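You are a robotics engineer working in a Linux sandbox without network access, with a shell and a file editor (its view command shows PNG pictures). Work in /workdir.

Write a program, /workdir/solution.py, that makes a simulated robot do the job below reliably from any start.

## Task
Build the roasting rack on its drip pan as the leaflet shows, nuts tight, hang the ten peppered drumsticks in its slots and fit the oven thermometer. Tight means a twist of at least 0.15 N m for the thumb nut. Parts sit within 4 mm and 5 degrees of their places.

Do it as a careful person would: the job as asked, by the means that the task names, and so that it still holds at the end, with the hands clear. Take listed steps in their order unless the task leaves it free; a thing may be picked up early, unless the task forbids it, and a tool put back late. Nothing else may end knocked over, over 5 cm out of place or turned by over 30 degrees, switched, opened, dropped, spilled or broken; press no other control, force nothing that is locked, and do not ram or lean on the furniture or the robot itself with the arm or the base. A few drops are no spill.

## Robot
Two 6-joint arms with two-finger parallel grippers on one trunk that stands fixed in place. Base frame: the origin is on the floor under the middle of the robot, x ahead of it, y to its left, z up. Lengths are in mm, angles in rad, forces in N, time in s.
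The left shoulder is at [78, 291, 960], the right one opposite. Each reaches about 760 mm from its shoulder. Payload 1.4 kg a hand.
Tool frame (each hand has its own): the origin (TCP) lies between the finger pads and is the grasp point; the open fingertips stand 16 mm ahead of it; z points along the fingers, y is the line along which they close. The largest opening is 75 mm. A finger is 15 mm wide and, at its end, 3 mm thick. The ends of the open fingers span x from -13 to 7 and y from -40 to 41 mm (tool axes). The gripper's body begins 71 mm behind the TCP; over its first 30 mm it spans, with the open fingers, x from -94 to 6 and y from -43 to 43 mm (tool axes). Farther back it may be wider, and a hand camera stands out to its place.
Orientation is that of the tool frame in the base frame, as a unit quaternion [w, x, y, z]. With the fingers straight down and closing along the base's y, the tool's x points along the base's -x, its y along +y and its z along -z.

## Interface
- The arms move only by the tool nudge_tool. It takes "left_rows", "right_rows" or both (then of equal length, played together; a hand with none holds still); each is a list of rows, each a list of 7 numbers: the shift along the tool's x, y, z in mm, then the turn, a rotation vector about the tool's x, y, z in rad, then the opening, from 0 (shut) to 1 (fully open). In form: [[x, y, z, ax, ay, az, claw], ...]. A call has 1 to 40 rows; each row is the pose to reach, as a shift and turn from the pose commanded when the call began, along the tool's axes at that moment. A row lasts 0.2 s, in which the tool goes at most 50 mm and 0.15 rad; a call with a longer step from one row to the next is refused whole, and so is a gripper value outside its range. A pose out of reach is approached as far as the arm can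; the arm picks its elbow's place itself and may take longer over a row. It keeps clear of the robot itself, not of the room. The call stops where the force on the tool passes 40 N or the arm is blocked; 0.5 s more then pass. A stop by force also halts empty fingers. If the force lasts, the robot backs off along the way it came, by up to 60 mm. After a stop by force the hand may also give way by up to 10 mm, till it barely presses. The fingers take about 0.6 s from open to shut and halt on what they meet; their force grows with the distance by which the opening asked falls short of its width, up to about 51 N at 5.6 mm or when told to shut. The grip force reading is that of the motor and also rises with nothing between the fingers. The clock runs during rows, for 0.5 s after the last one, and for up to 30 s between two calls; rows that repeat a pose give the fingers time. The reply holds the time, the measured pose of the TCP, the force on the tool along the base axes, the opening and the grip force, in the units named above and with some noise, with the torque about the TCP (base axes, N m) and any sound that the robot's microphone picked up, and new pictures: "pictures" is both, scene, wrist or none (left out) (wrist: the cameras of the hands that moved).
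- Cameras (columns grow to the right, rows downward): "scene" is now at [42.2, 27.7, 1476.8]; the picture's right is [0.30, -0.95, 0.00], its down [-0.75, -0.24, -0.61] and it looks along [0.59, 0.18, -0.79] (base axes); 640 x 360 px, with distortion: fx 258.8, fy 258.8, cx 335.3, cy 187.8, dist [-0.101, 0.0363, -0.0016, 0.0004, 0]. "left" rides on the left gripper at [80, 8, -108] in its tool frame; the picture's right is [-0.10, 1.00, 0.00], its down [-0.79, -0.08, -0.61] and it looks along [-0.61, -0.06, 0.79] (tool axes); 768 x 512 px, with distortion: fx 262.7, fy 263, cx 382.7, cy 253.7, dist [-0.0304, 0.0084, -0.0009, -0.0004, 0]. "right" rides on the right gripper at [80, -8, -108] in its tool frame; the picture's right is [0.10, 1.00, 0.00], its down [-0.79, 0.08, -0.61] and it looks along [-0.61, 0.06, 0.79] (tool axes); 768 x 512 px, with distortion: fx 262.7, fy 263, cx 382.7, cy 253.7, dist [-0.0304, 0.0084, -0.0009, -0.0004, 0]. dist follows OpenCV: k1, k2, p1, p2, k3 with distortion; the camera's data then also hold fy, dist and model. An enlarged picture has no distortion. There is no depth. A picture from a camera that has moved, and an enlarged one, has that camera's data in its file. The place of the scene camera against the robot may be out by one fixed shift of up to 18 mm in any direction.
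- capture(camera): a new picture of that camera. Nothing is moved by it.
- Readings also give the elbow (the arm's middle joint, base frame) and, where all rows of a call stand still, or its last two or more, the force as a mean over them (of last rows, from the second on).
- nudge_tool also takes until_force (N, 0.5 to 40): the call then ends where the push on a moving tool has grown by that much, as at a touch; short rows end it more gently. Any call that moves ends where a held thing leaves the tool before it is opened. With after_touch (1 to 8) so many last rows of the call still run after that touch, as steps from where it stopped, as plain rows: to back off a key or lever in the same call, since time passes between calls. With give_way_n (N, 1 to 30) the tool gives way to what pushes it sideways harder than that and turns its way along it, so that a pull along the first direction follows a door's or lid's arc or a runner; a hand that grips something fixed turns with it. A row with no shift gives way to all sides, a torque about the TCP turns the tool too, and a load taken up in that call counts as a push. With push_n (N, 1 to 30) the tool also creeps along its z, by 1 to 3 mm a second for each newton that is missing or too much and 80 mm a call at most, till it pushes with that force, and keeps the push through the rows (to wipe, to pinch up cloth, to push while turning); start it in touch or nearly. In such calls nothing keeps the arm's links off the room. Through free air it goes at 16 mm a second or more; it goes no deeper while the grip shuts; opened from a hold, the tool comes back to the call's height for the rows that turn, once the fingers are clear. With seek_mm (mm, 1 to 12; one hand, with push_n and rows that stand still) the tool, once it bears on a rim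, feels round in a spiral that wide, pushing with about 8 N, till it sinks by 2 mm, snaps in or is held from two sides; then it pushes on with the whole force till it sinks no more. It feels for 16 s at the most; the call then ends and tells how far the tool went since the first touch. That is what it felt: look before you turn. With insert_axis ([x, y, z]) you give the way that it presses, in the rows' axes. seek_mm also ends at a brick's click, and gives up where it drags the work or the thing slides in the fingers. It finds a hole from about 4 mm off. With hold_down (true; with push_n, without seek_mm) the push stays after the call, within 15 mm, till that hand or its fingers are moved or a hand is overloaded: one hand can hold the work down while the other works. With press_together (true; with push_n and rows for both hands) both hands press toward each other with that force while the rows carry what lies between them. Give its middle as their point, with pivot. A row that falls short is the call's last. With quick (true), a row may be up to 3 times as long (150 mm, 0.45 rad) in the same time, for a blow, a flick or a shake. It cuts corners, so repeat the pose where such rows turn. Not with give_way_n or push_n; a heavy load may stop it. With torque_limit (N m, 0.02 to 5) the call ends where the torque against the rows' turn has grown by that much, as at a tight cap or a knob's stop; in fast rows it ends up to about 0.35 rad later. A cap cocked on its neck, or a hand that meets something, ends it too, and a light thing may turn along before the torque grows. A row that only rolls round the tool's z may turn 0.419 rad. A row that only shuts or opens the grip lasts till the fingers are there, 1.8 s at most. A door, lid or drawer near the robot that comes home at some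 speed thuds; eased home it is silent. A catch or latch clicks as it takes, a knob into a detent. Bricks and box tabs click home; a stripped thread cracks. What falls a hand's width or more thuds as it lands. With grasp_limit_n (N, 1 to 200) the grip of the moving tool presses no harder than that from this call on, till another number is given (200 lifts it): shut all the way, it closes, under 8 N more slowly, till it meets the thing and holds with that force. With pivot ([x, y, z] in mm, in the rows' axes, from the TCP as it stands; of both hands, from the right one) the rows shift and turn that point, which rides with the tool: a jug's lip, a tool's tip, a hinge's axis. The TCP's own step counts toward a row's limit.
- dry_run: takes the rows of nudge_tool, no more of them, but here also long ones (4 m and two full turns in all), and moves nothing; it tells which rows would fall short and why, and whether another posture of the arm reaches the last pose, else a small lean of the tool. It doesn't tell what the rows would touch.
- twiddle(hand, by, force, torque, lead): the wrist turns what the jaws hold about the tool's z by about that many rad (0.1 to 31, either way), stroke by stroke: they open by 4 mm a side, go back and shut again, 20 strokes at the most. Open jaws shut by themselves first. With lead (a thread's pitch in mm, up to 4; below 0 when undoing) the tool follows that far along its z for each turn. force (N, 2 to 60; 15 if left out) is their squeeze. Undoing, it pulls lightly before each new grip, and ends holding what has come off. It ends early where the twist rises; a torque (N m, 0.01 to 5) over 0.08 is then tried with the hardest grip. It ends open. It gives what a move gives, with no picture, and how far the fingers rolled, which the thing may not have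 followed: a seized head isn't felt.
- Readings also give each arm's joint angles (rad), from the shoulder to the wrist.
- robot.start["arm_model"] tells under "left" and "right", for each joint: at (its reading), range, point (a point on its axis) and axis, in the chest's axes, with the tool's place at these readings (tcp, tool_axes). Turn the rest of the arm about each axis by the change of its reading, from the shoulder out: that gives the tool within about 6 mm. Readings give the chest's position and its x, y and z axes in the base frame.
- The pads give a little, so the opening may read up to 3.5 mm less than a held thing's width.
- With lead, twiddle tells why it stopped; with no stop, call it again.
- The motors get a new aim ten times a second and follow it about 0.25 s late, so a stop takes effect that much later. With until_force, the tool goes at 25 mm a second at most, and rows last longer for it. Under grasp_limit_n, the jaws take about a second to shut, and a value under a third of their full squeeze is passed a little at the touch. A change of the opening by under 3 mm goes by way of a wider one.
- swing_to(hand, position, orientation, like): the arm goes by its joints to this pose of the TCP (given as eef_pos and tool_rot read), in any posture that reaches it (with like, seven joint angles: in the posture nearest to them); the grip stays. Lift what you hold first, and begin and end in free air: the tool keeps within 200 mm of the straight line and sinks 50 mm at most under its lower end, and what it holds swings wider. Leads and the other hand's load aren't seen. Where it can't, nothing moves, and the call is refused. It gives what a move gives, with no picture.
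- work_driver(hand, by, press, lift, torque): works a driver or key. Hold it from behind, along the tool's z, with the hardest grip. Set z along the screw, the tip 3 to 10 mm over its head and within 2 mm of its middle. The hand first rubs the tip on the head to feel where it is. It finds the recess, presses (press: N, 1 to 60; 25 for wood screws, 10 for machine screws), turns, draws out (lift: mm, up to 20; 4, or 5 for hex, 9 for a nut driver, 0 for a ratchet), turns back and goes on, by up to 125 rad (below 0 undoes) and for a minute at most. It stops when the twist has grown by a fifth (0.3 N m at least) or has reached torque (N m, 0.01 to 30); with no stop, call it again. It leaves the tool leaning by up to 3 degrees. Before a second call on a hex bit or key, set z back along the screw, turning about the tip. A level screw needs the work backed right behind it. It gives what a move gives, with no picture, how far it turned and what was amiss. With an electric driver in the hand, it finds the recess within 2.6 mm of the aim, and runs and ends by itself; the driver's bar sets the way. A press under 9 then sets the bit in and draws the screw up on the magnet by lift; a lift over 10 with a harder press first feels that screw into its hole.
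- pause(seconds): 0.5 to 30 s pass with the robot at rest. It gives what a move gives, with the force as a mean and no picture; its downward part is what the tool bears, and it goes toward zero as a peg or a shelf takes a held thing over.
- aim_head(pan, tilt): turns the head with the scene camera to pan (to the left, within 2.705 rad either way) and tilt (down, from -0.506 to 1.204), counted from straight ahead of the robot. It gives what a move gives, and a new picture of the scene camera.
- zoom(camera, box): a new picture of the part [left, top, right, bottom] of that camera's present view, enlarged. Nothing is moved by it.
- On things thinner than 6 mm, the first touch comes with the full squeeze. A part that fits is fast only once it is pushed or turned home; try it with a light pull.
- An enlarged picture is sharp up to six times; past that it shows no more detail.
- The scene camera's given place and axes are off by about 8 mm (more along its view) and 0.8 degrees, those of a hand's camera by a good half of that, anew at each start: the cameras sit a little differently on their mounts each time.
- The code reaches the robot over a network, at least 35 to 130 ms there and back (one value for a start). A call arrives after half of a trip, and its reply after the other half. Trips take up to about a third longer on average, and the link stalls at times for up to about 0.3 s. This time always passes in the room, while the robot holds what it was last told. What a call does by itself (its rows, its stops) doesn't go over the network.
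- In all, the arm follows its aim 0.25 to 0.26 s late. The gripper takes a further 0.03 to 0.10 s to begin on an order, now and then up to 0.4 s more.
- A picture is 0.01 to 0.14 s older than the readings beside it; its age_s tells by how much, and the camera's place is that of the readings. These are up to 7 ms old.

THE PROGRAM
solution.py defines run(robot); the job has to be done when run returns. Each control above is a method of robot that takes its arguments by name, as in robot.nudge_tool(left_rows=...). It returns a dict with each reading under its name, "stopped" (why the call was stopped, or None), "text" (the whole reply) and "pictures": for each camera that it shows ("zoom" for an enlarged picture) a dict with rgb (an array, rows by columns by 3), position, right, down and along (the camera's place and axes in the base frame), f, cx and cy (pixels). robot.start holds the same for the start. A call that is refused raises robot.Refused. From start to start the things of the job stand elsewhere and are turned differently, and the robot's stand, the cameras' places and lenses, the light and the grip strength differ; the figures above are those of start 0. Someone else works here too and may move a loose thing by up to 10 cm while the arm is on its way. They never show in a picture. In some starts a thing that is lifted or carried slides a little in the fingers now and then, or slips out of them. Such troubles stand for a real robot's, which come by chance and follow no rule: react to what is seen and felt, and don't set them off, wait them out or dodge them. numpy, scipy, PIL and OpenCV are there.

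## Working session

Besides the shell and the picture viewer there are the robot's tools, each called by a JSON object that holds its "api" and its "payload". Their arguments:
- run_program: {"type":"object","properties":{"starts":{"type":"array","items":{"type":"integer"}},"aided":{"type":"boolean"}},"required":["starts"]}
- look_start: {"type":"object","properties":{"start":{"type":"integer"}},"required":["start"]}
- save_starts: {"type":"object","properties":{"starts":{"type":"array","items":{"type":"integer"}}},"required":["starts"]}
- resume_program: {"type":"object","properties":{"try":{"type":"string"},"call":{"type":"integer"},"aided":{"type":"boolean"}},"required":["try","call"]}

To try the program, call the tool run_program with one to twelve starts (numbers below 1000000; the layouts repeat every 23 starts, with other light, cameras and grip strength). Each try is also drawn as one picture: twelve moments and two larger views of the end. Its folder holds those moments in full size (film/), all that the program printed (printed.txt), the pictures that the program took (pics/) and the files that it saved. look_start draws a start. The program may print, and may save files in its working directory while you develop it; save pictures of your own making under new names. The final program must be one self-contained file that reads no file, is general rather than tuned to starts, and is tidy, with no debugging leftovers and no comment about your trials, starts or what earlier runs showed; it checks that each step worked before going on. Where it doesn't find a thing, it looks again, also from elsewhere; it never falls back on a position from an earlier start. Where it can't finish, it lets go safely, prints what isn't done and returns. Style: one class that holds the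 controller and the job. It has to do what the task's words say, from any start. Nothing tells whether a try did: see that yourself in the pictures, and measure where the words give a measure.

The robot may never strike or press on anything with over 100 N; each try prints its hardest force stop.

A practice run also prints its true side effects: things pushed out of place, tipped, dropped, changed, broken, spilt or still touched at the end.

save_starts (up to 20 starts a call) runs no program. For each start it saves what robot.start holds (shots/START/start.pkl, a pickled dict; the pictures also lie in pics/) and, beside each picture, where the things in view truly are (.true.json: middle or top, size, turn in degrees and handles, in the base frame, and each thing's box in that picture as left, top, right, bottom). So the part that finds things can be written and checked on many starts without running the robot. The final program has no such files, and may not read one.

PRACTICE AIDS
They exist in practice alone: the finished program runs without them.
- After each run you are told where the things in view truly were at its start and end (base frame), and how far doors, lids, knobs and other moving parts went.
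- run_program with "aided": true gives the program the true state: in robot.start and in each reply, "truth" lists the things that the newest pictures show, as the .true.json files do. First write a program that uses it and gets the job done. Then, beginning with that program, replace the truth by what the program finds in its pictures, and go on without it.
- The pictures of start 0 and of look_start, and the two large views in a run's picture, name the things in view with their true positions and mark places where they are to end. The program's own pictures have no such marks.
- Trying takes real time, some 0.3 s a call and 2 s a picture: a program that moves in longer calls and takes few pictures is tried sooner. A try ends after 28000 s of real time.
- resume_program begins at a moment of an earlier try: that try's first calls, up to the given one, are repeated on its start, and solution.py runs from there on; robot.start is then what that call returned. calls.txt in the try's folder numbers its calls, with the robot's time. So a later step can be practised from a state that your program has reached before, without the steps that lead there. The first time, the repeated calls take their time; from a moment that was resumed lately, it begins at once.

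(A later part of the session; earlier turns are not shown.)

```bash
cd /workdir; cat src/b_vis.py src/c_parts.py
```

```text
# Edges are arrays of rows (x, y, z, and the edge's direction there).

def line_edges(start, end, count):
    start, end = np.array(start, float), np.array(end, float)
    along = (np.arange(count)[:, None] + 0.5) / count
    return np.hstack([start + (end - start) * along, np.tile((end - start) / np.linalg.norm(end - start), (count, 1))])


def polygon_edges(corners, z, step):
    corners = np.c_[corners, np.full(len(corners), z)]
    return np.vstack([line_edges(a, b, max(1, round(np.linalg.norm(b - a) / step)))
                      for a, b in zip(corners, np.roll(corners, -1, 0))])


def arc_edges(centre, radius, angles):
    outward = np.c_[np.cos(angles), np.sin(angles), np.zeros(len(angles))]
    return np.hstack([centre + radius * outward, np.cross(UP, outward)])


def ring_edges(centre, radius, count):
    return arc_edges(centre, radius, np.arange(count) * 2 * np.pi / count)


def rectangle_edges(centre, half, step, rounding=0):
    """The anticlockwise outline of a level rectangle."""
    edges = []
    for k in range(4):
        a, b = half if k % 2 == 0 else half[::-1]
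        side = [line_edges((a, rounding - b, 0), (a, b - rounding, 0), max(2, round(2 * (b - rounding) / step)))]
        if rounding:
            side.append(arc_edges((a - rounding, b - rounding, 0), rounding, np.array([15, 45, 75]) * DEG))
        edges.append(edges_at(frame(centre, spin(2, k * np.pi / 2)), np.vstack(side)))
    return np.vstack(edges)


def edges_at(pose, edges):
    return np.concatenate([placed(pose, edges[:, :3]), edges[:, 3:] @ np.swapaxes(pose[..., :3, :3], -1, -2)], -1)


def faces(eye, edges):
    """For an anticlockwise level outline: where the wall under it faces the eye."""
    return ((eye - edges[:, :3]) * np.cross(edges[:, 3:], UP)).sum(1) > 0


def plate_outline(step):
    """The plate's top face, with its middle at the origin."""
    side = [(-158, -70)]
    for x in SLOTS[::-1]:
        side += [(x - 13.5, -70), (x - 9, -62), (x - 9, -34), (x + 9, -34), (x + 9, -62), (x + 13.5, -70)]
    side = np.array(side + [(158, -70)])
    return polygon_edges(np.vstack([side, -side]), 0, step)


def camera_pose(picture):
    axes = np.array([picture["right"], picture["down"], picture["along"]], float).T
    return frame(picture["position"], Rotation.from_matrix(axes).as_matrix())


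def make_view(picture, pose):
    """An undistorted picture with its camera."""
    image, focal = np.ascontiguousarray(picture["rgb"]), picture["f"]
    centre = np.array([picture["cx"], picture["cy"]], float)
    if picture.get("dist") is not None:
        ideal = np.array([[focal, 0, centre[0]], [0, focal, centre[1]], [0, 0, 1]])
        lens = ideal.copy()
        lens[1, 1] = picture.get("fy", focal)
        image = cv2.undistort(image, lens, np.array(picture["dist"], float), None, ideal)
    return Record(image=image, soft=cv2.GaussianBlur(image.astype(np.float32), (0, 0), 0.8), focal=focal,
                  centre=centre, pose=pose, scale=max(1, focal / 263) ** 0.7, mask=None)


def project(view, points):
    local = (points - view.pose[:3, 3]) @ view.pose[:3, :3]
    return view.centre + view.focal * local[..., :2] / np.maximum(local[..., 2:], 1e-3)


def rays(view, pixels):
    flat = (np.asarray(pixels, float) - view.centre) / view.focal
    return np.concatenate([flat, np.ones(flat.shape[:-1] + (1,))], -1) @ view.pose[:3, :3].T


def on_level(view, pixels, z):
    """Where the rays of these pixels meet the height z."""
    ray = rays(view, pixels)
    return view.pose[:3, 3] + ray * (z - view.pose[2, 3]) / ray[..., 2:]


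def sample(image, pixels):
    flat = np.clip(pixels, -9, 9999).reshape(-1, 2).astype(np.float32)
    rows = np.resize(flat, (len(flat) // 1000 + 1, 1000, 2))
    values = cv2.remap(image, rows, None, cv2.INTER_LINEAR, borderMode=cv2.BORDER_REPLICATE)
    return values.reshape((-1,) + image.shape[2:])[:len(flat)].reshape(pixels.shape[:-1] + image.shape[2:])


def in_view(view, pixels, border=3):
    height, width = view.image.shape[:2]
    inside = ((pixels > border) & (pixels < np.array([width, height]) - 1 - border)).all(-1)
    return inside if view.mask is None else inside & (sample(view.mask, pixels) == 0)


def project_edges(view, edges):
    """The pixels of edges, and unit normals that point to their right as seen in the picture."""
    pixels = project(view, edges[..., :3])
    along = project(view, edges[..., :3] + 0.3 * edges[..., 3:]) - pixels
    along /= np.linalg.norm(along, axis=-1, keepdims=True) + 1e-9
    return pixels, np.stack([-along[..., 1], along[..., 0]], -1)


def thinned(view, edges):
    """The edges in view, without those that crowd together in the picture."""
    pixels = project(view, edges[:, :3])
    first = np.unique(pixels // 5, axis=0, return_index=True)[1]
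    return edges[first[in_view(Record(image=view.image, mask=None), pixels[first], -40)]]


def match_edges(view, edges, reach):
    """For each edge, the strongest step in colour within reach of it."""
    reach = np.ceil(reach * view.scale)
    pixels, normals = project_edges(view, edges)
    seen = in_view(view, pixels, reach + 2)
    offsets = np.arange(-reach - 1, reach + 1.01, 0.5)
    across = pixels[:, None] + offsets[:, None] * normals[:, None]
    profile = sum(sample(view.soft, across + k * normals[:, None, ::-1] * [1, -1]) for k in (-1.5, 0, 1.5)) / 3
    steps, offsets = np.linalg.norm(profile[:, 2:] - profile[:, :-2], axis=2), offsets[1:-1]
    best = np.clip(np.argmax(steps * np.exp(-0.5 * (offsets / reach) ** 2), 1), 1, len(offsets) - 2)
    before, peak, after = (steps[np.arange(len(best)), best + k] for k in (-1, 0, 1))
    offset = offsets[best] + 0.5 * np.clip(0.5 * (before - after) / np.minimum(before - 2 * peak + after, -1e-6), -1, 1)
    return pixels + normals * offset[:, None], normals, seen, seen & (peak > 4) & (np.abs(offset) < reach - 0.5)


def fit_edges(views, shape, spread, reaches=(6, 3, 2), start=None):
    """Finds the parameters at which shape(parameters, view) lies on the edges in the views.

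    The spread is that of the parameters about zero, as deviations or as a covariance."""
    spread = np.asarray(spread, float)
    covariance = spread if spread.ndim == 2 else np.diag(spread ** 2)
    prior, probes = np.linalg.inv(covariance), np.diag(np.sqrt(np.diag(covariance)) * 1e-3)
    values = np.zeros(len(prior)) if start is None else np.array(start, float)
    for reach in reaches:
        matches = [match_edges(view, shape(values, view), reach) for view in views]

        def misses(at):
            return np.concatenate([((project(view, shape(at, view)[:, :3]) - pixels) * normals).sum(1)[found] / view.scale
                                   for view, (pixels, normals, _, found) in zip(views, matches)])

        miss = misses(values)
        slopes = np.array([(misses(values + probe) - miss) / probe.sum() for probe in probes]).T
        step = np.zeros(len(values))
        for width in np.geomspace(reach / 2, max(0.3, reach / 6), 6):
            weights = 1 / (1 + ((miss + slopes @ step) / width) ** 2) / (0.1 + len(miss) / 200)
            information = slopes.T @ (slopes * weights[:, None])
            step = -np.linalg.solve(information + prior, slopes.T @ (weights * miss) + prior @ values)
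        values = values + step
    hits = int((np.abs(miss + slopes @ step) < 0.9).sum())
    return Record(values=values, covariance=np.linalg.inv(information + prior), hits=hits,
                  share=hits / max(1, sum(match[2].sum() for match in matches)))


def redness(view):
    """A picture that is light on the mat, and dark on wood, which is more yellow, and on grey."""
    return 500 * np.clip(cv2.GaussianBlur(np.log(view.soft + 10) @ np.float32([1, -2, 1]), (0, 0), 1), 0.1, 0.3)[..., None]


def finger_edges(opening):
    """The outline of both fingers as the hand's camera sees it, in the tool frame."""
    edges = np.vstack([line_edges((6.3, 2.3, 15), (7, 7.4, -14.4), 10)[:-1], line_edges((7, 7.4, -14.4), (8.2, 23.5, -54.7), 12)[1:-3],
                       line_edges((7, 0.25, 14.8), (-5.6, -0.3, 16.2), 4), line_edges((-5.6, -0.3, 16.2), (-41, 1.2, -25), 14)[1:],
                       [[6.1, 1.8, 15.4, 0, 1, 0]]]) + [0, opening / 2, 0, 0, 0, 0]
    return np.vstack([edges, edges * [1, -1, 1, 1, -1, 1]])


def edge_field(image, blur):
    """Where a picture has steps in colour, and their direction as a doubled angle."""
    down, across = np.gradient(image, axis=(0, 1))
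    strength = (down ** 2 + across ** 2).sum(2) + 64
    field = np.dstack([(across ** 2 - down ** 2).sum(2) / strength, 2 * (across * down).sum(2) / strength])
    return cv2.GaussianBlur(field, (0, 0), blur)


def edge_scores(view, field, edges):
    """For stacks of edges: how much of each stack lies along steps in colour."""
    scores = []
    for part in np.array_split(edges, len(edges) // 2000 + 1):
        pixels, normals = project_edges(view, part)
        doubled = np.stack([normals[..., 0] ** 2 - normals[..., 1] ** 2, 2 * normals[..., 0] * normals[..., 1]], -1)
        scores.append(((sample(field, pixels) * doubled).sum(-1) * in_view(view, pixels)).mean(-1))
    return np.concatenate(scores)


def cover(mask, view, centres, radii):
    """Marks what these balls hide."""
    depths = (centres - view.pose[:3, 3]) @ view.pose[:3, 2]
    for pixel, radius in zip(project(view, centres[depths > 0]), (view.focal * radii / np.maximum(depths, 30))[depths > 0]):
        cv2.circle(mask, tuple(int(v) for v in np.clip(pixel, -5000, 5000)), int(radius), 255, -1)
    return mask

# The parts. Each has its z axis along its length, pointing up once it is fitted.

def leg_edges(eye, step):
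    corners = np.array([[1, 1], [-1, 1], [-1, -1], [1, -1]]) * LEG_HALF
    edges = [line_edges((*corner, 0), (*corner, LEG_LENGTH), int(30 / step) + 2) for corner in corners
             if ((eye[:2] - corner) * corner > 0).any()]
    for z, shows in ((0, eye[2] < 0), (LEG_LENGTH, eye[2] > LEG_LENGTH)):
        end = rectangle_edges((0, 0, z), (LEG_HALF, LEG_HALF), step)
        edges.append(end[faces(eye, end) | shows])
    stud = turned_edges(((LEG_LENGTH + 2, 2.9), (LEG_LENGTH + STUD_LENGTH - 1, 2.9)), eye, step, ())
    return np.vstack(edges + [stud])


def turned_edges(profile, eye, step, rings):
    """What shows from the eye of a turned shape: the outline of its (height, radius) profile, and these rings."""
    heights, radii = np.array(profile, float).T
    edges = [np.zeros((0, 6))] + [ring_edges((0, 0, z), radius, int(6 * radius / step) + 4) for z, radius in rings]
    for (low, inner), (high, outer) in zip(profile, profile[1:]):
        cosine = (inner + (eye[2] - low) * (outer - inner) / max(high - low, 1e-3)) / max(np.hypot(*eye[:2]), 1e-3)
        if high - low > 1 and abs(cosine) < 1:
            for angle in np.arctan2(eye[1], eye[0]) + np.array([-1, 1]) * np.arccos(cosine):
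                outward = np.array([np.cos(angle), np.sin(angle), 0])
                edges.append(line_edges(inner * outward + low * UP, outer * outward + high * UP, int((high - low) / step) + 1))
    edges = np.vstack(edges)
    sight = eye - edges[:, :3]
    passed = edges[:, None, :3] + (sight / np.linalg.norm(sight, axis=1)[:, None])[:, None] * np.geomspace(1.5, 110, 22)[:, None]
    width = np.interp(passed[..., 2], heights, radii, left=0, right=0)
    hidden = (np.hypot(passed[..., 0], passed[..., 1]) < width - 0.3) & (passed[..., 2] < heights[-1] - 0.1)
    return edges[~hidden.any(1)]


def turned(profile, rings, flatness=1.0):
    """The outline function of a turned shape, which may be flattened along its x axis."""
    sizes = np.array([flatness, 1, 1])
    return lambda eye, step: turned_edges(profile, eye / sizes, step, rings) * np.tile(sizes, 2)


def plate_edges(eye, step):
    outline = plate_outline(3 * step)
    boss = turned_edges(((0, BOSS_RADIUS), (BOSS_HEIGHT, BOSS_RADIUS)), eye, step, ((BOSS_HEIGHT, BOSS_RADIUS),))
    return np.vstack([outline[~faces(eye, outline)], boss] + [ring_edges((*corner, 0), 4, 10) for corner in CORNERS])


def golden(colour):
    return colour[..., 2] < 0.42 * colour[..., 1]


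def grey(colour):
    return (colour[..., 1] > 0.85 * colour[..., 0]) & (colour[..., 2] > 0.85 * colour[..., 1])


def pale(colour):
    bright = colour[..., 1] > 0.7 * np.percentile(colour[..., 1], 99)
    return bright & (colour[..., 1] > 0.75 * colour[..., 0]) & (colour[..., 2] > 0.76 * colour[..., 1])


def red(colour):
    return (colour[..., 1] < 0.75 * colour[..., 0]) & (colour[..., 2] > 0.8 * colour[..., 1])


def holds_on(solids, grips, spins=(0,)):
    """Ways to hold a part, as tool poses in its frame, in runs of leans from 0 to 350 degrees.

    A grip is: which solid, the height on the axis, the width there, how far ahead of the TCP it lies, and a cost."""
    rows, about, lean = grid(np.arange(len(grips)), np.array(spins) * DEG, np.arange(0, 360, 10) * DEG)
    solid, height, width, depth, cost = np.array(grips, float)[rows].T
    tools = frame(height[:, None] * UP, pointing(about, lean)) @ frame(-depth[:, None] * UP)
    for k, tool in enumerate(tools):
        balls = gripper_balls("left", width[k] + 3)
        others = [box(frame((0, 0, z)), half, radius) for j, (z, half, radius) in enumerate(solids) if j != solid[k]]
        own = [box(frame((0, 0, z)), half, radius) for z, half, radius in solids]
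        centres = placed(tool, balls[:, :3])
        gaps = np.where(balls[:, 2] < -60, distances(centres, own) - 4, distances(centres, others)) - balls[:, 3]
        cost[k] += np.inf if gaps.min() < 2 else 0
    return Record(tools=tools, heights=height, widths=width, costs=cost)


def kind_of(name, solids, grips=((0, 0, 0, 0, 0),), spins=(0,), **traits):
    return Record(name=name, solids=solids, holds=holds_on(solids, grips, spins), **traits)


# outline: its edges as seen from a place. solids: swollen boxes (height of the middle, half sizes, swelling).
# tint: a colour that shows within reach of the height 'middle' on its axis. rests: the tilts, in degrees, at
# which it can lie, with the height of that middle and the headings that look different. alike: into how many
# like sectors a turn about its axis falls.
LEG = kind_of("leg", outline=leg_edges, solids=((75, (6, 6, 75), 0.5), (156, (0, 0, 7), 2)), tint=grey, middle=148, reach=6, tinted=0.2, busy=5,
              rests=((0, 148, range(0, 90, 15)), (90, 6, range(0, 360, 5))), alike=4, weight=0.15, landmark=1, wobble=0.008,
              grips=((0, 115, 12, 6, 0), (0, 100, 12, 11, 0.5)))
PLATE = kind_of("plate", outline=plate_edges, solids=((-1.5, (156, 68, 0), 2), (12, (0, 0, 4), 12)), tint=grey, middle=0, reach=60, tinted=0.75, busy=8,
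                rests=((0, 14, range(0, 180, 3)),), alike=2, weight=0.5, landmark=1, wobble=0.008, grips=((1, 16, 24, 6, 0),), spins=range(0, 180, 15))
NUT = kind_of("nut", outline=turned(((0, 7), (5, 7), (5, 11.7), (15, 11.7)), ((0, 3.2), (0, 7), (5, 11.7), (15, 11.7), (15, 3.2))),
              solids=((7.5, (4, 4, 0), 8),), tint=golden, middle=10, reach=10, tinted=0.06, busy=8,
              rests=((0, 10, [0]), (180, 5, [0]), (90, 12, range(0, 360, 20))), alike=24, weight=0.03, landmark=0, wobble=0.07,
              grips=((0, 10, 24, 9, 0), (0, 10, 24, 11.5, 0.6), (0, 10, 24, 14, 1.5)))
DRUMSTICK = kind_of("drumstick",
                    outline=turned(((-114, 8), (-108, 16.7), (-98, 21.4), (-86, 23.4), (-74, 22.2), (-62, 18.7), (-48, 14), (-34, 9.5),
                                    (-22, 7.4), (-8, 6.9), (-1, 7), (0, 11), (3.5, 14.2), (11.7, 14.2), (16, 10.5)),
                                   ((-114, 8), (0, 11), (16, 10.5)), 0.855),
                    solids=((8, (4, 4, 0), 9), (-20, (0, 0, 16), 7), (-55, (0, 0, 5), 15), (-86, (0, 0, 5), 22)),
                    tint=pale, middle=-80, reach=12, tinted=0.5, busy=16, rests=((93, 18.5, range(0, 360, 6)),), alike=2, weight=0.1, landmark=5, wobble=0.02,
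                    grips=((0, 8, 28, 8, 0),))
THERMOMETER = kind_of("thermometer", outline=turned(((0, 0.5), (4, 2), (66, 2), (68, 22), (80, 22)), ((68, 22), (80, 22))),
                      solids=((33, (0, 0, 31), 2.5), (73, (13, 13, 0), 7)), tint=grey, middle=73, reach=22, tinted=0.05, busy=14,
                      rests=((180, 7, [0]), (90, 22, range(0, 360, 8)), (72, 23, range(0, 360, 8)), (63, 28, range(0, 360, 8)),
                             (160, 13, range(0, 360, 30))), alike=24, weight=0.04, landmark=0, wobble=0.07,
                      grips=((1, 74, 44, 6, 0), (1, 74, 44, 12, 0.8), (0, 45, 4, 9, 0.5), (0, 20, 4, 9, 1)))
POST = kind_of("post", outline=turned(((0, 12), (70, 12)), ((70, 12), (70, 3.5))), solids=((32, (3, 3, 28), 10),),
               tint=red, middle=68, reach=8, tinted=0.3, busy=8, rests=((0, 68, [0]),), landmark=3, wobble=0.005)


def resting_spread(kind):
    return np.diag([3.5, 3.5, 1.0, kind.wobble, kind.wobble, 0.07]) ** 2


def part_edges(kind, pose, eye, step):
    return edges_at(pose, kind.outline(placed(inverse(pose), [eye])[0], step))


def part_boxes(kind, pose):
    return [box(pose @ frame((0, 0, z)), half, radius) for z, half, radius in kind.solids]


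def part_balls(kind, pose):
    balls = []
    for z, half, radius in kind.solids:
        slim = max(half[:2]) < 8
        spans = [np.zeros(1) if slim and axis < 2 else np.linspace(-size, size, int(np.ceil(size / (6 if slim else 14))) + 1)
                 for axis, size in enumerate(half)]
        centres = placed(pose, np.array(grid(*spans)).T + z * UP)
        balls.append(np.c_[centres, np.full(len(centres), radius + slim * 1.2 * half[0])])
    return np.vstack(balls)


def middle_of(kind, poses):
    return poses[..., :3, 3] + kind.middle * poses[..., :3, 2]


def posed(kind, middles, axes):
    return frame(middles - kind.middle * axes[..., 2], axes)


def moved_about_middle(kind, pose, change):
    return posed(kind, middle_of(kind, pose) + change[..., :3], turn(change[..., 3:]) @ pose[..., :3, :3])


def pose_scores(view, field, kind, poses, step=5):
    """How well the part, at each of these poses, explains edges in the view."""
    eyes = ((view.pose[:3, 3] - poses[:, :3, 3])[:, None] @ poses[:, :3, :3])[:, 0]
    sectors = np.round(5 * eyes / np.linalg.norm(eyes, axis=1)[:, None]) @ [1, 16, 256]
    scores = np.zeros(len(poses))
    for sector in np.unique(sectors):
        group = sectors == sector
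        scores[group] = edge_scores(view, field, edges_at(poses[group], kind.outline(eyes[group].mean(0), step)))
    return scores


def fit_part(views, kind, pose, spread, boxes=(), reaches=(5, 3, 2)):
    """Fits a part's pose, of which the spread is given about its middle, to its edges in the views."""
    outlines = {}
    for view in views:
        edges = kind.outline(placed(inverse(pose), [view.pose[:3, 3]])[0], 2.5)
        outlines[id(view)] = edges[in_sight(view.pose[:3, 3], placed(pose, edges[:, :3]), boxes)]
    fit = fit_edges(views, lambda change, view: edges_at(moved_about_middle(kind, pose, change), outlines[id(view)]), spread, reaches)
    fit.pose = moved_about_middle(kind, pose, fit.values)
    return fit


def apart(kind, poses, scores, gap, most):
    """The best poses, no two of which are alike."""
    ends = np.hstack([middle_of(kind, poses), 30 * poses[:, :3, 2]])
    chosen, scores = [], scores.copy()
    while len(chosen) < most and scores.max(initial=-1) > 0:
        chosen.append(np.argmax(scores))
        scores[np.linalg.norm(ends - ends[chosen[-1]], axis=1) < gap] = -1
    return poses[chosen]


def search(view, kind, spots, rests, random, most):
    """Parts that rest in these ways at any of these spots on the ground, as fits, the best first."""
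    scale = view.focal / np.median(np.linalg.norm(spots - view.pose[:3, 3], axis=1))
    field, shown = edge_field(view.soft, max(1, 0.9 * scale)), view.mask == 0
    tinted = cv2.GaussianBlur((kind.tint(view.soft + 4) & shown).astype(np.float32), (0, 0), kind.reach * scale / 2)
    busy = cv2.GaussianBlur(np.linalg.norm(field, axis=2) * shown, (0, 0), kind.busy * scale)
    likely = ((tinted > kind.tinted) & (busy > 0.03 + 0.5 / kind.busy)).astype(np.uint8)
    poses = []
    for tilt, height, headings in rests:
        pixels = project(view, spots + height * UP)
        middles = spots[(sample(likely, pixels) > 0) & in_view(view, pixels)] + height * UP
        poses += [posed(kind, middles, spin(2, heading * DEG) @ spin(1, tilt * DEG)) for heading in headings]
    poses = np.concatenate(poses)
    if not len(poses):
        return []
    poses = apart(kind, poses, pose_scores(view, edge_field(view.soft, 2 * scale), kind, poses, 9), 14, 6 * most + 24)
    for size in (1, 0.5):
        tried = moved_about_middle(kind, poses[:, None], size * random.normal(size=(len(poses), 40, 6)) * [2, 2, 0, 0, 0, 0.05])
        scores = pose_scores(view, field, kind, tried.reshape(-1, 4, 4)).reshape(-1, 40)
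        poses = tried[np.arange(len(poses)), scores.argmax(1)]
    fits = [fit_part([view], kind, pose, resting_spread(kind), (), (3, 2, 2)) for pose in apart(kind, poses, scores.max(1), 10, 2 * most + 6)]
    for fit in fits:
        fit.score = pose_scores(view, field, kind, fit.pose[None], 2.5)[0]
    return sorted(fits, key=lambda fit: -fit.score)


def refit(view, kind, pose, spread, boxes, random):
    """Fits a part that should be near a pose, also if it is some way off."""
    fit = fit_part([view], kind, pose, spread, boxes)
    if fit.share < 0.8:
        changes = np.zeros((1, 6))
        for size, blur in ((2, 3), (0.8, 2), (0.4, 1.2)):
            changes = changes[random.integers(len(changes), size=800)] + size * random.multivariate_normal(np.zeros(6), spread, 800)
            scores = pose_scores(view, edge_field(view.soft, blur * view.scale), kind, moved_about_middle(kind, pose, changes))
            changes = changes[np.argsort(-scores)[:20]]
        second = fit_part([view], kind, moved_about_middle(kind, pose, changes[0]), 4 * spread, boxes, (4, 3, 2))
        fit = second if second.share > fit.share + 0.08 else fit
    return fit


def finger_boxes(opening):
    """The fingers, in the tool frame."""
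    return [block((back, side * (opening / 2 + 1) - (side < 0) * thick, low), (7, side * (opening / 2 + 1) + (side > 0) * thick, high))
            for side in (-1, 1) for low, high, back, thick in ((0, 15, -12, 3), (-15, 0, -25, 6), (-40, -15, -45, 12))]


COUNTS = {"leg": 4, "plate": 1, "nut": 4, "drumstick": 10, "thermometer": 1, "post": 1}
UNSEEN = ("ground", "pan", "leaflet", "robot", "unexplored")
FIXTURES = UNSEEN + ("holders", "sockets")
```

```bash
cd /workdir; cat src/d_arm.py
```

```text
class Trouble(Exception):
    """A step that did not work."""


class RackBuilder:
    def __init__(self, robot):
        self.robot = robot
        self.random = np.random.default_rng(1)
        self.site = np.eye(4)
        self.head_error = np.eye(4)
        self.obstacles = {}
        self.parts = []
        self.arms = {hand: Record(errors=ERROR_PRIOR[0].copy(), covariance=np.diag(ERROR_PRIOR[1] ** 2),
                                  opening=FULL_OPENING, part=None, hold=None, direction=np.zeros(6),
                                  trim=np.zeros((2, 6)), seen_at=None, in_step=True) for hand in HANDS}
        self.note(robot.start)
        for hand, arm in self.arms.items():
            arm.command = arm.read
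            arm.mount = inverse(arm.read) @ camera_pose(robot.start["pictures"][hand])

    # The arms' readings, and where the arms truly are

    def call(self, control, **arguments):
        return self.note(getattr(self.robot, control)(**arguments))

    def note(self, reply):
        for hand, arm in self.arms.items():
            if hand + "_eef_pos" in reply:
                axes = Rotation.from_quat(np.roll(reply[hand + "_tool_rot"], -1)).as_matrix()
                arm.read = frame(reply[hand + "_eef_pos"], axes)
                arm.width = reply[hand + "_gripper_width"]
                arm.force, arm.torque = np.array(reply[hand + "_ft_force"]), np.array(reply[hand + "_wrist_torque"])
        return reply

    def load(self, hand):
        part = self.arms[hand].part
        return 0.0 if part is None else part.kind.weight

    def load_balls(self, hand):
        arm = self.arms[hand]
        return np.zeros((0, 4)) if arm.part is None else part_balls(arm.part.kind, arm.hold)

    def motor_joints(self, hand):
        return joints_for(shifted(self.arms[hand].read, -SHOULDER[hand]))

    def lead(self, hand):
        """How far each joint's command is ahead of the joint."""
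        return joints_for(shifted(self.arms[hand].command, -SHOULDER[hand])) - self.motor_joints(hand)

    def joint_errors(self, hand, joints, lead, errors=None):
        errors = self.arms[hand].errors if errors is None else errors
        offset, sag, slack, lag, passing = errors[:30].reshape(5, 6)
        torques = gravity_torques(joints, self.load(hand))
        return offset + passing + sag * torques + slack * np.tanh(torques / 0.1) + lag * np.tanh(lead / 0.003)

    def joints(self, hand, errors=None):
        joints = self.motor_joints(hand)
        return joints + self.joint_errors(hand, joints, self.lead(hand), errors)

    def shoulder(self, hand, errors=None):
        errors = self.arms[hand].errors if errors is None else errors
        return inverse(self.site) @ frame(SHOULDER[hand] + errors[SHOULDER_SHIFT])

    def tool(self, hand, errors=None):
        return self.shoulder(hand, errors) @ link_frames(self.joints(hand, errors))[-1]

    def camera(self, hand, errors=None):
        errors = self.arms[hand].errors if errors is None else errors
        return self.tool(hand, errors) @ nudged(self.arms[hand].mount, errors[MOUNT])

    def solve(self, hand, poses):
        return joints_for(inverse(self.shoulder(hand)) @ poses)

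    def margin(self, hand, joints):
        return np.minimum(joint_margin(joints), joint_margin(joints - self.arms[hand].errors[:6]))

    # Planning

    def boxes(self, skip=()):
        """The things around, without the fixtures of these names and without these parts."""
        boxes = [each for name, group in self.obstacles.items() if name not in skip for each in group]
        for part in self.parts:
            if part.pose is not None and not any(part is other for other in skip):
                boxes += part_boxes(part.kind, part.pose)
        return boxes

    def clearance(self, hand, joints, boxes, opening, load=np.zeros((0, 4)), graded=False):
        """For each set of joint angles: the least gap between the arm and the boxes.

        Graded, a gap counts for less the farther it is from the fingertips."""
        groups = ARM_BALLS + ((6, np.vstack([gripper_balls(hand, opening), load])),)
        frames = self.shoulder(hand) @ np.array(link_frames(joints))
        centres = np.concatenate([placed(frames[link], balls[:, :3]) for link, balls in groups], -2)
        gaps = distances(centres, boxes) - np.concatenate([balls[:, 3] for _, balls in groups])
        if graded:
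            gaps /= 1 + np.minimum(np.linalg.norm(centres - placed(frames[6], [(0, 0, 12)]), axis=-1), 200) / 70
        return gaps.min(-1)

    def strain(self, hand, ways, boxes, opening, least=2.0):
        """How tight each way, a stack of tool poses, is for the arm; infinite where it cannot be taken."""
        joints = self.solve(hand, ways)
        margin = self.margin(hand, joints).min(-1)
        room = np.where(margin > 0.07, 8.0, -1)
        for k in range(ways.shape[1]):
            left = np.flatnonzero(room > least)
            for some in np.array_split(left, len(left) // 500 + 1) if len(left) else ():
                room[some] = np.minimum(room[some], self.clearance(hand, joints[some, k], boxes, opening, graded=True))
        awkward = 0.25 * np.abs(joints[:, 0, 4:]).sum(1) + 2 * np.exp(-np.maximum(margin, 0) / 0.12)
        return np.where(room > least, 6 / np.maximum(room, 0.5) + awkward, np.inf)

    def route(self, hand, goal):
        """Corner points, as joint angles, of a free way to the goal."""
        lever = np.array([450, 450, 400, 250, 170, 110])
        ends = np.array([self.joints(hand), goal])
        around = self.boxes(), max(self.arms[hand].opening, self.arms[hand].width), self.load_balls(hand)
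        tightness = self.clearance(hand, ends, *around) - 1.5

        def free(joints):
            away = np.linalg.norm((joints[:, None] - ends) * lever, axis=2)
            return self.clearance(hand, joints, *around) > np.minimum(16, (tightness + 0.06 * away).min(1))

        def passable(a, b):
            return free(np.linspace(a, b, int(np.linalg.norm((b - a) * lever) / 18) + 3)).all()

        if passable(*ends):
            return ends
        scatter = self.random.normal(size=(400, 6)) * self.random.choice([40, 80, 160], (400, 1)) / lever
        nodes = ends[0] + (ends[1] - ends[0]) * np.clip(self.random.uniform(-0.4, 1.4, (400, 1)), 0, 1) + scatter
        tools = link_frames(np.linspace(*ends, 5))[-1]
        lifts = np.array([(back, up) for back in (0, 50) for up in (25, 50, 90, 130, 170, 220)])
        lifted = shifted(tools[:, None], lifts[:, 1:] * UP - lifts[:, :1] * tools[:, None, :3, 2])
        nodes = np.vstack([joints_for(lifted.reshape(-1, 4, 4)), nodes])
        nodes = nodes[self.margin(hand, nodes) > 0.07]
        nodes = np.vstack([ends, nodes[free(nodes)]])
        lengths = np.linalg.norm((nodes[:, None] - nodes) * lever, axis=2) + 40
        checked = set()
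        for _ in range(400):
            previous = dijkstra(lengths, indices=1, return_predecessors=True)[1]
            way = [0]
            while way[-1] > 1 or len(way) == 1:
                way.append(previous[way[-1]])
            if way[-1] != 1:
                break
            for a, b in zip(way, way[1:]):
                if (a, b) not in checked and not passable(nodes[a], nodes[b]):
                    lengths[a, b] = lengths[b, a] = np.inf
                    break
                checked.add((a, b))
            else:
                return nodes[way]
        raise Trouble("no free way for the %s arm" % hand)

    # Moving

    def send(self, hand, commands, **options):
        """Plays commanded tool poses, given in the base frame."""
        arm = self.arms[hand]
        limit = np.array([48, 0.145]) * (3 if options.get("quick") else 1)
        poses = [arm.command]
        for pose in commands:
            step = np.linalg.norm(difference(pose, poses[-1]).reshape(2, 3), axis=1)
            poses.extend(between(poses[-1], pose, int((step / limit).max()) + 1))
        poses, reply = np.array(poses[1:]), None
        while len(poses):
            relative = inverse(arm.command) @ poses[:40]
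            turns = turn_of(relative[:, :3, :3])
            count = np.argmax(np.r_[np.linalg.norm(turns, axis=1) > 2.8, True])
            rows = np.c_[relative[:, :3, 3], turns, np.full(len(turns), arm.opening / FULL_OPENING)][:count]
            reply = self.call("nudge_tool", **{hand + "_rows": rows.tolist()}, **options)
            arm.command, poses = poses[count - 1], poses[count:]
            if reply["stopped"] or "short" in reply["text"]:
                arm.command, arm.in_step = arm.read, False
                break
        return reply

    def follow(self, hand, path, learn=True, **options):
        """Goes along true joint angles, leading each joint by its friction and its errors."""
        arm = self.arms[hand]
        if not arm.in_step:
            self.get_in_step(hand)
        start = last = self.joints(hand)
        directions = []
        for joints in path:
            moving = np.abs(joints - last) > 4e-4
            arm.direction, last = np.where(moving, np.sign(joints - last), arm.direction), np.where(moving, joints, last)
            directions.append(arm.direction)
        directions = np.array(directions)
        motors = path - self.joint_errors(hand, path - arm.errors[:6], directions)
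        motors += directions * friction_play(gravity_torques(motors, self.load(hand)))
        motors += np.where(directions > 0, arm.trim[1], arm.trim[0])
        reply = self.send(hand, shifted(link_frames(motors)[-1], SHOULDER[hand]), **options)
        if learn and not reply["stopped"]:
            miss = np.clip(path[-1] - self.joints(hand), -0.02, 0.02) * (np.abs(path - start).max(0) > 4e-4)
            arm.trim[(arm.direction > 0).astype(int), np.arange(6)] += 0.3 * miss
            arm.trim = np.clip(arm.trim, -0.03, 0.03)
        return reply

    def get_in_step(self, hand):
        """After a stop the commanded pose is unknown; this sets it anew."""
        arm = self.arms[hand]
        joints, sign = self.motor_joints(hand), MIRROR[hand]
        like = [sign * joints[0], joints[1], 0, joints[2], joints[3], sign * joints[4] + np.pi / 2, sign * joints[5]]
        pose = arm.read
        try:
            self.call("swing_to", hand=hand, position=pose[:3, 3].tolist(), like=[float(v) for v in like],
                      orientation=np.roll(Rotation.from_matrix(pose[:3, :3]).as_quat(), 1).tolist())
            arm.command, arm.in_step = pose, True
        except self.robot.Refused:
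            arm.in_step = False

    def travel(self, hand, goal, pace=1.0):
        """Takes the tool to a pose, or the arm to joint angles, through free air."""
        goal = goal if goal.ndim == 1 else self.solve(hand, goal)
        if self.margin(hand, goal) < 0.02:
            raise Trouble("a pose is out of the %s arm's reach" % hand)
        corners, path = self.route(hand, goal), []
        for a, b in zip(corners, corners[1:]):
            tools = link_frames(np.linspace(a, b, 9))[-1]
            steps = np.array([np.linalg.norm(difference(*pair).reshape(2, 3), axis=1) for pair in zip(tools, tools[1:])])
            count = int(8 * (steps / [44, 0.13]).max() / pace) + 1
            shares = np.r_[0.4, np.arange(1, count) + 0.2, count, count + 0.4] / (count + 0.4)
            path.extend(a + (b - a) * shares[:, None])
        reply = self.follow(hand, np.array(path + path[-1:]))
        if reply["stopped"]:
            raise Trouble("the %s arm was stopped on its way: %s" % (hand, reply["stopped"]))

    def slide(self, hand, goal, step=12.0, learn=True, **options):
        """Takes the tool along a straight line."""
        start = self.tool(hand)
        length, angle = np.linalg.norm(difference(goal, start).reshape(2, 3), axis=1)
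        path = self.solve(hand, between(start, goal, int(max(length, angle * 300) / step) + 1))
        if self.margin(hand, path)[-1] < 0 or np.isnan(path).any():
            raise Trouble("a line leaves the %s arm's reach" % hand)
        return self.follow(hand, np.vstack([path[0] + 0.7 * (self.joints(hand) - path[0]), path]), learn, **options)

    def settle(self, hand, goal, tolerance=1.0, tips=((0, 0, 10),), tries=4, height=1.0):
        """Corrects the pose until these points of the tool are where the goal has them."""
        for attempt in range(tries + 1):
            miss = np.linalg.norm((placed(goal, tips) - placed(self.tool(hand), tips)) * [1, 1, height], axis=1).max()
            if miss < tolerance or attempt == tries:
                return miss
            self.slide(hand, goal)

    def set_jaws(self, hand, opening, force=None):
        """Opens the jaws to a width, or shuts them with a force; returns the width that they reach."""
        arm = self.arms[hand]
        if not arm.in_step:
            self.get_in_step(hand)
        arm.opening = float(np.clip(opening, 0, FULL_OPENING))
        self.send(hand, [arm.command], **({} if force is None else {"grasp_limit_n": force}))
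        return arm.width

    def park(self, hand):
        resting = np.array([-MIRROR[hand] * 1.1, -0.1, 1.55, 1.1, 0, 0])
        if np.abs(self.joints(hand) - resting).max() > 0.15:
            self.travel(hand, resting)
```

```bash
cd /workdir; cat src/e_look.py src/f_find.py
```

```text
    # Looking

    def landmarks(self, eye):
        """The edges of the kit that show from this place."""
        mat = rectangle_edges((0, 0, MAT_TOP), MAT_HALF, 14, 18)
        mat[faces(eye, mat), 2] = TABLE_TOP + 2
        rim = rectangle_edges((0, 0, PAN_RIM), PAN_HALF, 10, 12)
        sockets = [rectangle_edges((*corner, SOCKET_TOP), (10.5, 10.5), 5) for corner in CORNERS]
        fixed = np.vstack([mat[np.abs(mat[:, 1]) > 100], rim[~faces(eye, rim)]] + sockets)
        edges = [fixed[in_sight(eye, fixed[:, :3], self.boxes(skip=UNSEEN))]]
        for part in self.parts:
            if part.pose is not None and part.kind.landmark:
                outline = part_edges(part.kind, part.pose, eye, 4)[::1 if part.fitted else part.kind.landmark]
                edges.append(outline[in_sight(eye, outline[:, :3], self.boxes(skip=UNSEEN + (part,)))])
        return np.vstack(edges)

    def hand_mask(self, hand, view):
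        """The part of a hand's picture that the hand and its load cover."""
        balls = np.vstack([gripper_balls(hand, self.arms[hand].width)[:-7], self.load_balls(hand)])
        return cover(np.zeros(view.image.shape[:2], np.uint8), view, placed(self.tool(hand), balls[:, :3]), balls[:, 3] + 4)

    def picture(self, camera):
        picture = self.call("capture", camera=camera)["pictures"][camera]
        if camera == "scene":
            return make_view(picture, inverse(self.site) @ camera_pose(picture))
        self.arms[camera].read = camera_pose(picture) @ inverse(self.arms[camera].mount)
        return make_view(picture, self.camera(camera))

    def zoomed(self, camera, view, middle, half):
        size = np.array(view.image.shape[1::-1], float)
        middle = np.clip(middle, half, size - half)
        window = [int(v) for v in np.r_[middle - half, middle + half]]
        return make_view(self.call("zoom", camera=camera, box=window)["pictures"]["zoom"], view.pose)

    def enlarged(self, camera, view, points, most=5.0):
        """An enlarged picture of these points, from a camera that has not moved since the view."""
        size = np.array(view.image.shape[1::-1], float)
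        pixels = project(view, np.asarray(points, float))
        half = size / 2 * np.clip((np.ptp(pixels, axis=0) / size).max(), 1 / most, 0.9)
        return self.zoomed(camera, view, (pixels.min(0) + pixels.max(0)) / 2, half)

    def panorama(self, points):
        """A sharp picture of these points from the head, joined from enlarged ones."""
        view, times = self.survey(np.mean(points, 0)), 3.6
        size = np.array(view.image.shape[1::-1], float)
        pixels = project(view, np.asarray(points, float))
        low, high = np.maximum(pixels.min(0), 0), np.minimum(pixels.max(0), size)
        counts = np.ceil((high - low) * times / size * 1.05)
        focal, centre = view.focal * times, (view.centre - low) * times
        image = cv2.warpAffine(view.image, np.c_[times * np.eye(2), -low * times], tuple(int(v) for v in (high - low) * times))
        for tile in np.array(grid(*map(np.arange, counts))).T:
            part = self.zoomed("scene", view, low + (high - low) * (tile + 0.5) / counts, size / 2 / times)
            ratio = focal / part.focal
            cv2.warpAffine(part.image, np.c_[ratio * np.eye(2), centre - ratio * part.centre], image.shape[1::-1], image,
                           cv2.INTER_LINEAR, cv2.BORDER_TRANSPARENT)
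        return make_view({"rgb": image, "f": focal, "cx": centre[0], "cy": centre[1]}, view.pose)

    def learn_errors(self, hand, slopes, fit):
        """Takes over a fit of some quantities that depend on the arm's errors by these slopes."""
        arm = self.arms[hand]
        expected = slopes @ arm.covariance @ slopes.T
        gain = arm.covariance @ slopes.T @ np.linalg.inv(expected)
        arm.errors = arm.errors + gain @ fit.values
        arm.covariance = arm.covariance - gain @ (expected - fit.covariance) @ gain.T

    def rough_matches(self, view, edges, spread):
        """A few changes of a camera's pose that put the edges about where the red of the mat ends."""
        best, edges = np.zeros((1, 6)), edges[::len(edges) // 200 + 1]
        for share, blur in ((1.2, 9), (0.45, 5), (0.2, 3), (0.1, 2)):
            changes = best[self.random.integers(len(best), size=4000)]
            changes = changes + share * self.random.multivariate_normal(np.zeros(6), spread, 4000)
            poses = frame(view.pose[:3, 3] + changes[:, :3], turn(changes[:, 3:]) @ view.pose[:3, :3])
            scores = edge_scores(view, edge_field(redness(view), blur), edges_at(view.pose @ inverse(poses), edges))
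            best = changes[np.argsort(-scores)[:40]]
        return best[:12:3]

    def look(self, hand):
        """A picture from a hand, matched to the kit; the match corrects the model of the arm."""
        arm = self.arms[hand]
        view = self.picture(hand)
        joints = self.motor_joints(hand)
        if arm.seen_at is not None:
            kept = np.ones(len(arm.errors))
            kept[PASSING] = np.exp(-0.05 - 2 * np.abs(joints - arm.seen_at).max())
            arm.errors = arm.errors * kept
            arm.covariance = arm.covariance * np.outer(kept, kept) + np.diag((1 - kept ** 2) * ERROR_PRIOR[1] ** 2)
        arm.seen_at = joints
        pose = view.pose = self.camera(hand)
        view.mask = self.hand_mask(hand, view)
        slopes = np.array([difference(self.camera(hand, arm.errors + 1e-4 * probe), pose) / 1e-4
                           for probe in np.eye(len(arm.errors))]).T
        spread = slopes @ arm.covariance @ slopes.T
        doubt = np.sqrt(np.trace(spread[3:, 3:]) + np.trace(spread[:3, :3]) / 250 ** 2)
        edges = thinned(view, self.landmarks(pose[:3, 3]))

        def attempt(covariance, start, reaches):
            return fit_edges([view], lambda change, _: edges_at(pose @ inverse(nudged(pose, change)), edges),
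                             slopes @ covariance @ slopes.T, reaches, start)

        fit = attempt(arm.covariance, None, (5, 3, 2))
        if doubt > 1.0 * DEG:
            fits = [attempt(arm.covariance, start, (7, 5, 3, 2, 2)) for start in self.rough_matches(view, edges, spread)]
            fit = max([fit] + fits, key=lambda each: each.hits)
        elif fit.share < 0.72:
            wider = arm.covariance.copy()
            wider[PASSING, PASSING] += np.diag(3 * ERROR_PRIOR[1, PASSING]) ** 2
            second = attempt(wider, None, (12, 8, 5, 3, 2))
            if second.hits > max(45, 1.15 * fit.hits) and second.share > 0.55:
                fit, arm.covariance = second, wider
        view.matched = fit.hits >= 35 and fit.share > 0.5
        if view.matched:
            self.learn_errors(hand, slopes, fit)
            view.pose = self.camera(hand)
        return view

    def find_site(self):
        """Finds the mat and the pan with the head camera."""
        for pan, tilt in ((0, 1.0), (0.25, 0.95), (-0.25, 0.95)):
            picture = self.call("aim_head", pan=pan, tilt=tilt)["pictures"]["scene"]
            view = make_view(picture, camera_pose(picture))
            x, y, yaw = grid(np.arange(300, 620, 8), np.arange(-240, 240, 8), np.arange(-12, 13, 2) * DEG)
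            sites = frame(np.c_[x, y, 0 * x], spin(2, yaw))
            edges = self.landmarks(np.array([-400, 0, HEAD[2]]))
            site = sites[np.argmax(edge_scores(view, edge_field(redness(view), 3), edges_at(sites, edges[::2])))]
            edges = self.landmarks(placed(inverse(site), [view.pose[:3, 3]])[0])
            level = site @ frame((0, 0, MAT_TOP))
            fit = fit_edges([view], lambda change, _: edges_at(nudged(level, change) @ frame((0, 0, -MAT_TOP)), edges),
                            [20, 20, 12, 0.7 * DEG, 0.7 * DEG, 3 * DEG], (8, 5, 3, 2, 2))
            if fit.share > 0.5:
                self.site = nudged(site, fit.values * [1, 1, 0, 0, 0, 1])
                self.head_error = frame((0, 0, MAT_TOP)) @ inverse(nudged(level, fit.values)) @ self.site
                return fit
        raise Trouble("the mat with the pan is not in sight")

    def survey(self, target=None):
        """A picture from the head, turned to a point if one is given, and matched to the kit."""
        if target is None:
            view = self.picture("scene")
        else:
            way = placed(self.site, [target])[0] - HEAD
            picture = self.call("aim_head", pan=float(np.arctan2(way[1], way[0])),
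                                tilt=float(min(1.2, np.arctan2(-way[2], np.hypot(*way[:2])))))["pictures"]["scene"]
            view = make_view(picture, inverse(self.site) @ camera_pose(picture))
        read, pose = view.pose, self.head_error @ view.pose
        view.pose = pose
        edges = thinned(view, self.landmarks(pose[:3, 3]))
        fit = fit_edges([view], lambda change, _: edges_at(pose @ inverse(nudged(pose, change)), edges),
                        [3, 3, 3, 0.3 * DEG, 0.3 * DEG, 0.3 * DEG], (4, 2, 2))
        if fit.hits >= 40:
            view.pose = nudged(pose, fit.values)
            self.head_error = view.pose @ inverse(read)
        return view

    def calibrate(self, hand):
        """Shows the kit to a hand's camera from several postures, then finds the fingers in its pictures."""
        arm, inward = self.arms[hand], MIRROR[hand]
        way = -self.shoulder(hand)[:2, 3]
        self.set_jaws(hand, FULL_OPENING)
        for attempt in range(3):
            arm.errors, arm.covariance, views = ERROR_PRIOR[0].copy(), np.diag(ERROR_PRIOR[1] ** 2), []
            for aside, out, height, lean, roll, tilt in np.roll(VIEWPOINTS, attempt, 0):
                heading = np.arctan2(way[1], way[0]) - inward * aside * DEG
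                origin = self.shoulder(hand)[:3, 3] * [1, 1, 0] + (out * np.cos(heading), out * np.sin(heading), height)
                pose = frame(origin, pointing(heading, lean * DEG) @ spin(0, inward * tilt * DEG) @ spin(2, -inward * roll * DEG))
                if self.strain(hand, pose[None, None], self.boxes(), FULL_OPENING, least=5)[0] < np.inf:
                    self.travel(hand, pose)
                    views.append(self.look(hand))
            if sum(view.matched for view in views) >= max(4, len(views) - 1) and self.find_fingers(hand, views):
                return
        raise Trouble("the %s hand's camera could not be matched to the kit" % hand)

    def find_fingers(self, hand, views):
        arm = self.arms[hand]
        mount, edges = nudged(arm.mount, arm.errors[MOUNT]), finger_edges(arm.width)
        views = [Record(**{**vars(view), "pose": mount, "mask": None}) for view in views]
        shifts = np.array(grid(*[np.arange(-9, 9.1, 1.2)] * 3)).T
        start = shifts[np.argmax(sum(edge_scores(view, edge_field(view.soft, 1.5), edges_at(frame(-shifts), edges)) for view in views))]
        fit = fit_edges(views, lambda change, _: edges_at(mount @ inverse(nudged(mount, change)), edges),
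                        arm.covariance[MOUNT, MOUNT], (3, 2, 2), np.r_[start, 0, 0, 0])
        if fit.share > 0.5:
            self.learn_errors(hand, np.eye(len(arm.errors))[MOUNT], fit)
        return fit.share > 0.5


    # Finding the parts

    def known(self, kind, fitted=False):
        return [part for part in self.parts if part.kind is kind and part.fitted == fitted and part.pose is not None]

    def forget(self, parts):
        self.parts = [part for part in self.parts if not any(part is other for other in parts)]

    def ground(self, low, high, step=4.0):
        """Spots on whatever a part can lie on, between two corners."""
        x, y = grid(np.arange(max(low[0], -235), high[0], step), np.arange(low[1], high[1], step))

        def within(half):
            return (np.abs(x) < half[0]) & (np.abs(y) < half[1])

        spots = np.c_[x, y, np.select([within(PAN_HALF), within(MAT_HALF)], [PAN_FLOOR, MAT_TOP], TABLE_TOP)]
        if self.known(PLATE, fitted=True):
            spots = np.vstack([spots, spots[within(PLATE_HALF)] * [1, 1, 0] + PLATE_TOP * UP])
        return spots[distances(spots + 20 * UP, self.obstacles["leaflet"]) > 0]

    def unexplained(self, view, but):
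        """The view with the edges of the kit and the parts on record, but for these, masked out."""
        mask = np.zeros(view.image.shape[:2], np.uint8) if view.mask is None else view.mask.copy()
        walls = np.vstack([rectangle_edges((0, 0, z), np.subtract(PAN_HALF, inward), 4, 10)
                           for z, inward in ((PAN_RIM, 1), (PAN_RIM - 8, 3), (PAN_FLOOR, 7), (MAT_TOP, 2))])
        balls = [np.c_[walls[:, :3], np.full(len(walls), 4.5)], np.c_[CORNERS, np.full((4, 2), (770, 18))]]
        balls += [part_balls(part.kind, part.pose) + [0, 0, 0, 3 + 12 * (part.kind is PLATE)] for part in self.parts
                  if part.pose is not None and not any(part is other for other in but)]
        balls = np.vstack(balls)
        return Record(**{**vars(view), "mask": cover(mask, view, balls[:, :3], balls[:, 3])})

    def sighted(self, view, kind, spots, rests, most, but=()):
        """Fits of parts in a view that are neither on record, but for these, nor in each other's way."""
        others, found = self.boxes(skip=FIXTURES + tuple(but)), []
        for fit in search(self.unexplained(view, but) if kind is not LEG else self.unexplained(view, self.known(POST)),
                          kind, spots, rests, self.random, most):
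            balls = part_balls(kind, fit.pose)
            if fit.score > 0.33 and fit.share > 0.55 and (distances(balls[:, :3], others) > 0.4 * balls[:, 3]).all():
                found.append(fit)
                others = others + part_boxes(kind, fit.pose)
        return found[:most]

    def take_stock(self, view, kind, spots):
        """Replaces the record of the loose parts of a kind by what a view shows."""
        self.forget(self.known(kind))
        for rests in (kind.rests[:1], kind.rests) if kind is LEG else (kind.rests,):
            missing = COUNTS[kind.name] - sum(part.kind is kind for part in self.parts)
            for fit in self.sighted(view, kind, spots, rests, missing) if missing > 0 else ():
                self.parts.append(Record(kind=kind, pose=fit.pose, fitted=False, score=fit.score, share=fit.share))

    def overview(self, kinds):
        """Looks over the table with the head, for the parts of these kinds."""
        for hand in HANDS:
            self.park(hand)
        low, high = (-235, -610), (350, 520)
        view = self.panorama(np.array(grid(*zip(low, high), (TABLE_TOP, TABLE_TOP + 40))).T)
        for kind in kinds:
            self.take_stock(view, kind, self.ground(low, high))

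    def close_look(self, hand, part):
        """Finds a part again from the hand above it; False if it is not near its place on record."""
        kind, view = part.kind, self.look(hand)
        balls = part_balls(kind, part.pose)
        near = self.enlarged(hand, view, (balls[:, None, :3] + np.vstack([np.eye(3), -np.eye(3)]) * (balls[:, None, 3:] + 12)).reshape(-1, 3))
        near.mask = self.hand_mask(hand, near)
        fit = refit(near, kind, part.pose, resting_spread(kind), self.boxes(skip=UNSEEN + (part,)), self.random)
        if fit.share > 0.55:
            part.pose = fit.pose
            return True
        middle = middle_of(kind, part.pose)
        for fit in self.sighted(view, kind, self.ground(middle - 130, middle + 130), kind.rests, 1, but=(part,)):
            part.pose = fit.pose
            return False
        self.forget([part])
        raise Trouble("a %s is no longer where it was" % kind.name)

    def check_hold(self, hand, view=None):
        """Measures how the part lies between the fingers."""
        arm = self.arms[hand]
        kind, view = arm.part.kind, view or self.look(hand)
        tool, balls = self.tool(hand), self.load_balls(hand)
        ends = (balls[:, None, :3] + np.vstack([np.eye(3), -np.eye(3)]) * (balls[:, None, 3:] + 8)).reshape(-1, 3)
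        near = view if kind is PLATE else self.enlarged(hand, view, placed(tool, ends))
        near = Record(**{**vars(near), "pose": inverse(tool) @ view.pose, "mask": None})
        # The part can slide along the pads and turn about the point where they meet it.
        lever = middle_of(kind, arm.hold) - [0, 0, 8]
        slopes = np.block([[np.eye(3), np.cross(np.eye(3), lever).T], [np.zeros((3, 3)), np.eye(3)]])
        spread = slopes @ np.diag([1.5, 0.7, 1.5, 0.012, 0.04, 0.02]) ** 2 @ slopes.T
        fit = refit(near, kind, arm.hold, spread, finger_boxes(arm.width), self.random)
        if fit.share > 0.45:
            arm.hold = fit.pose
        return fit
```

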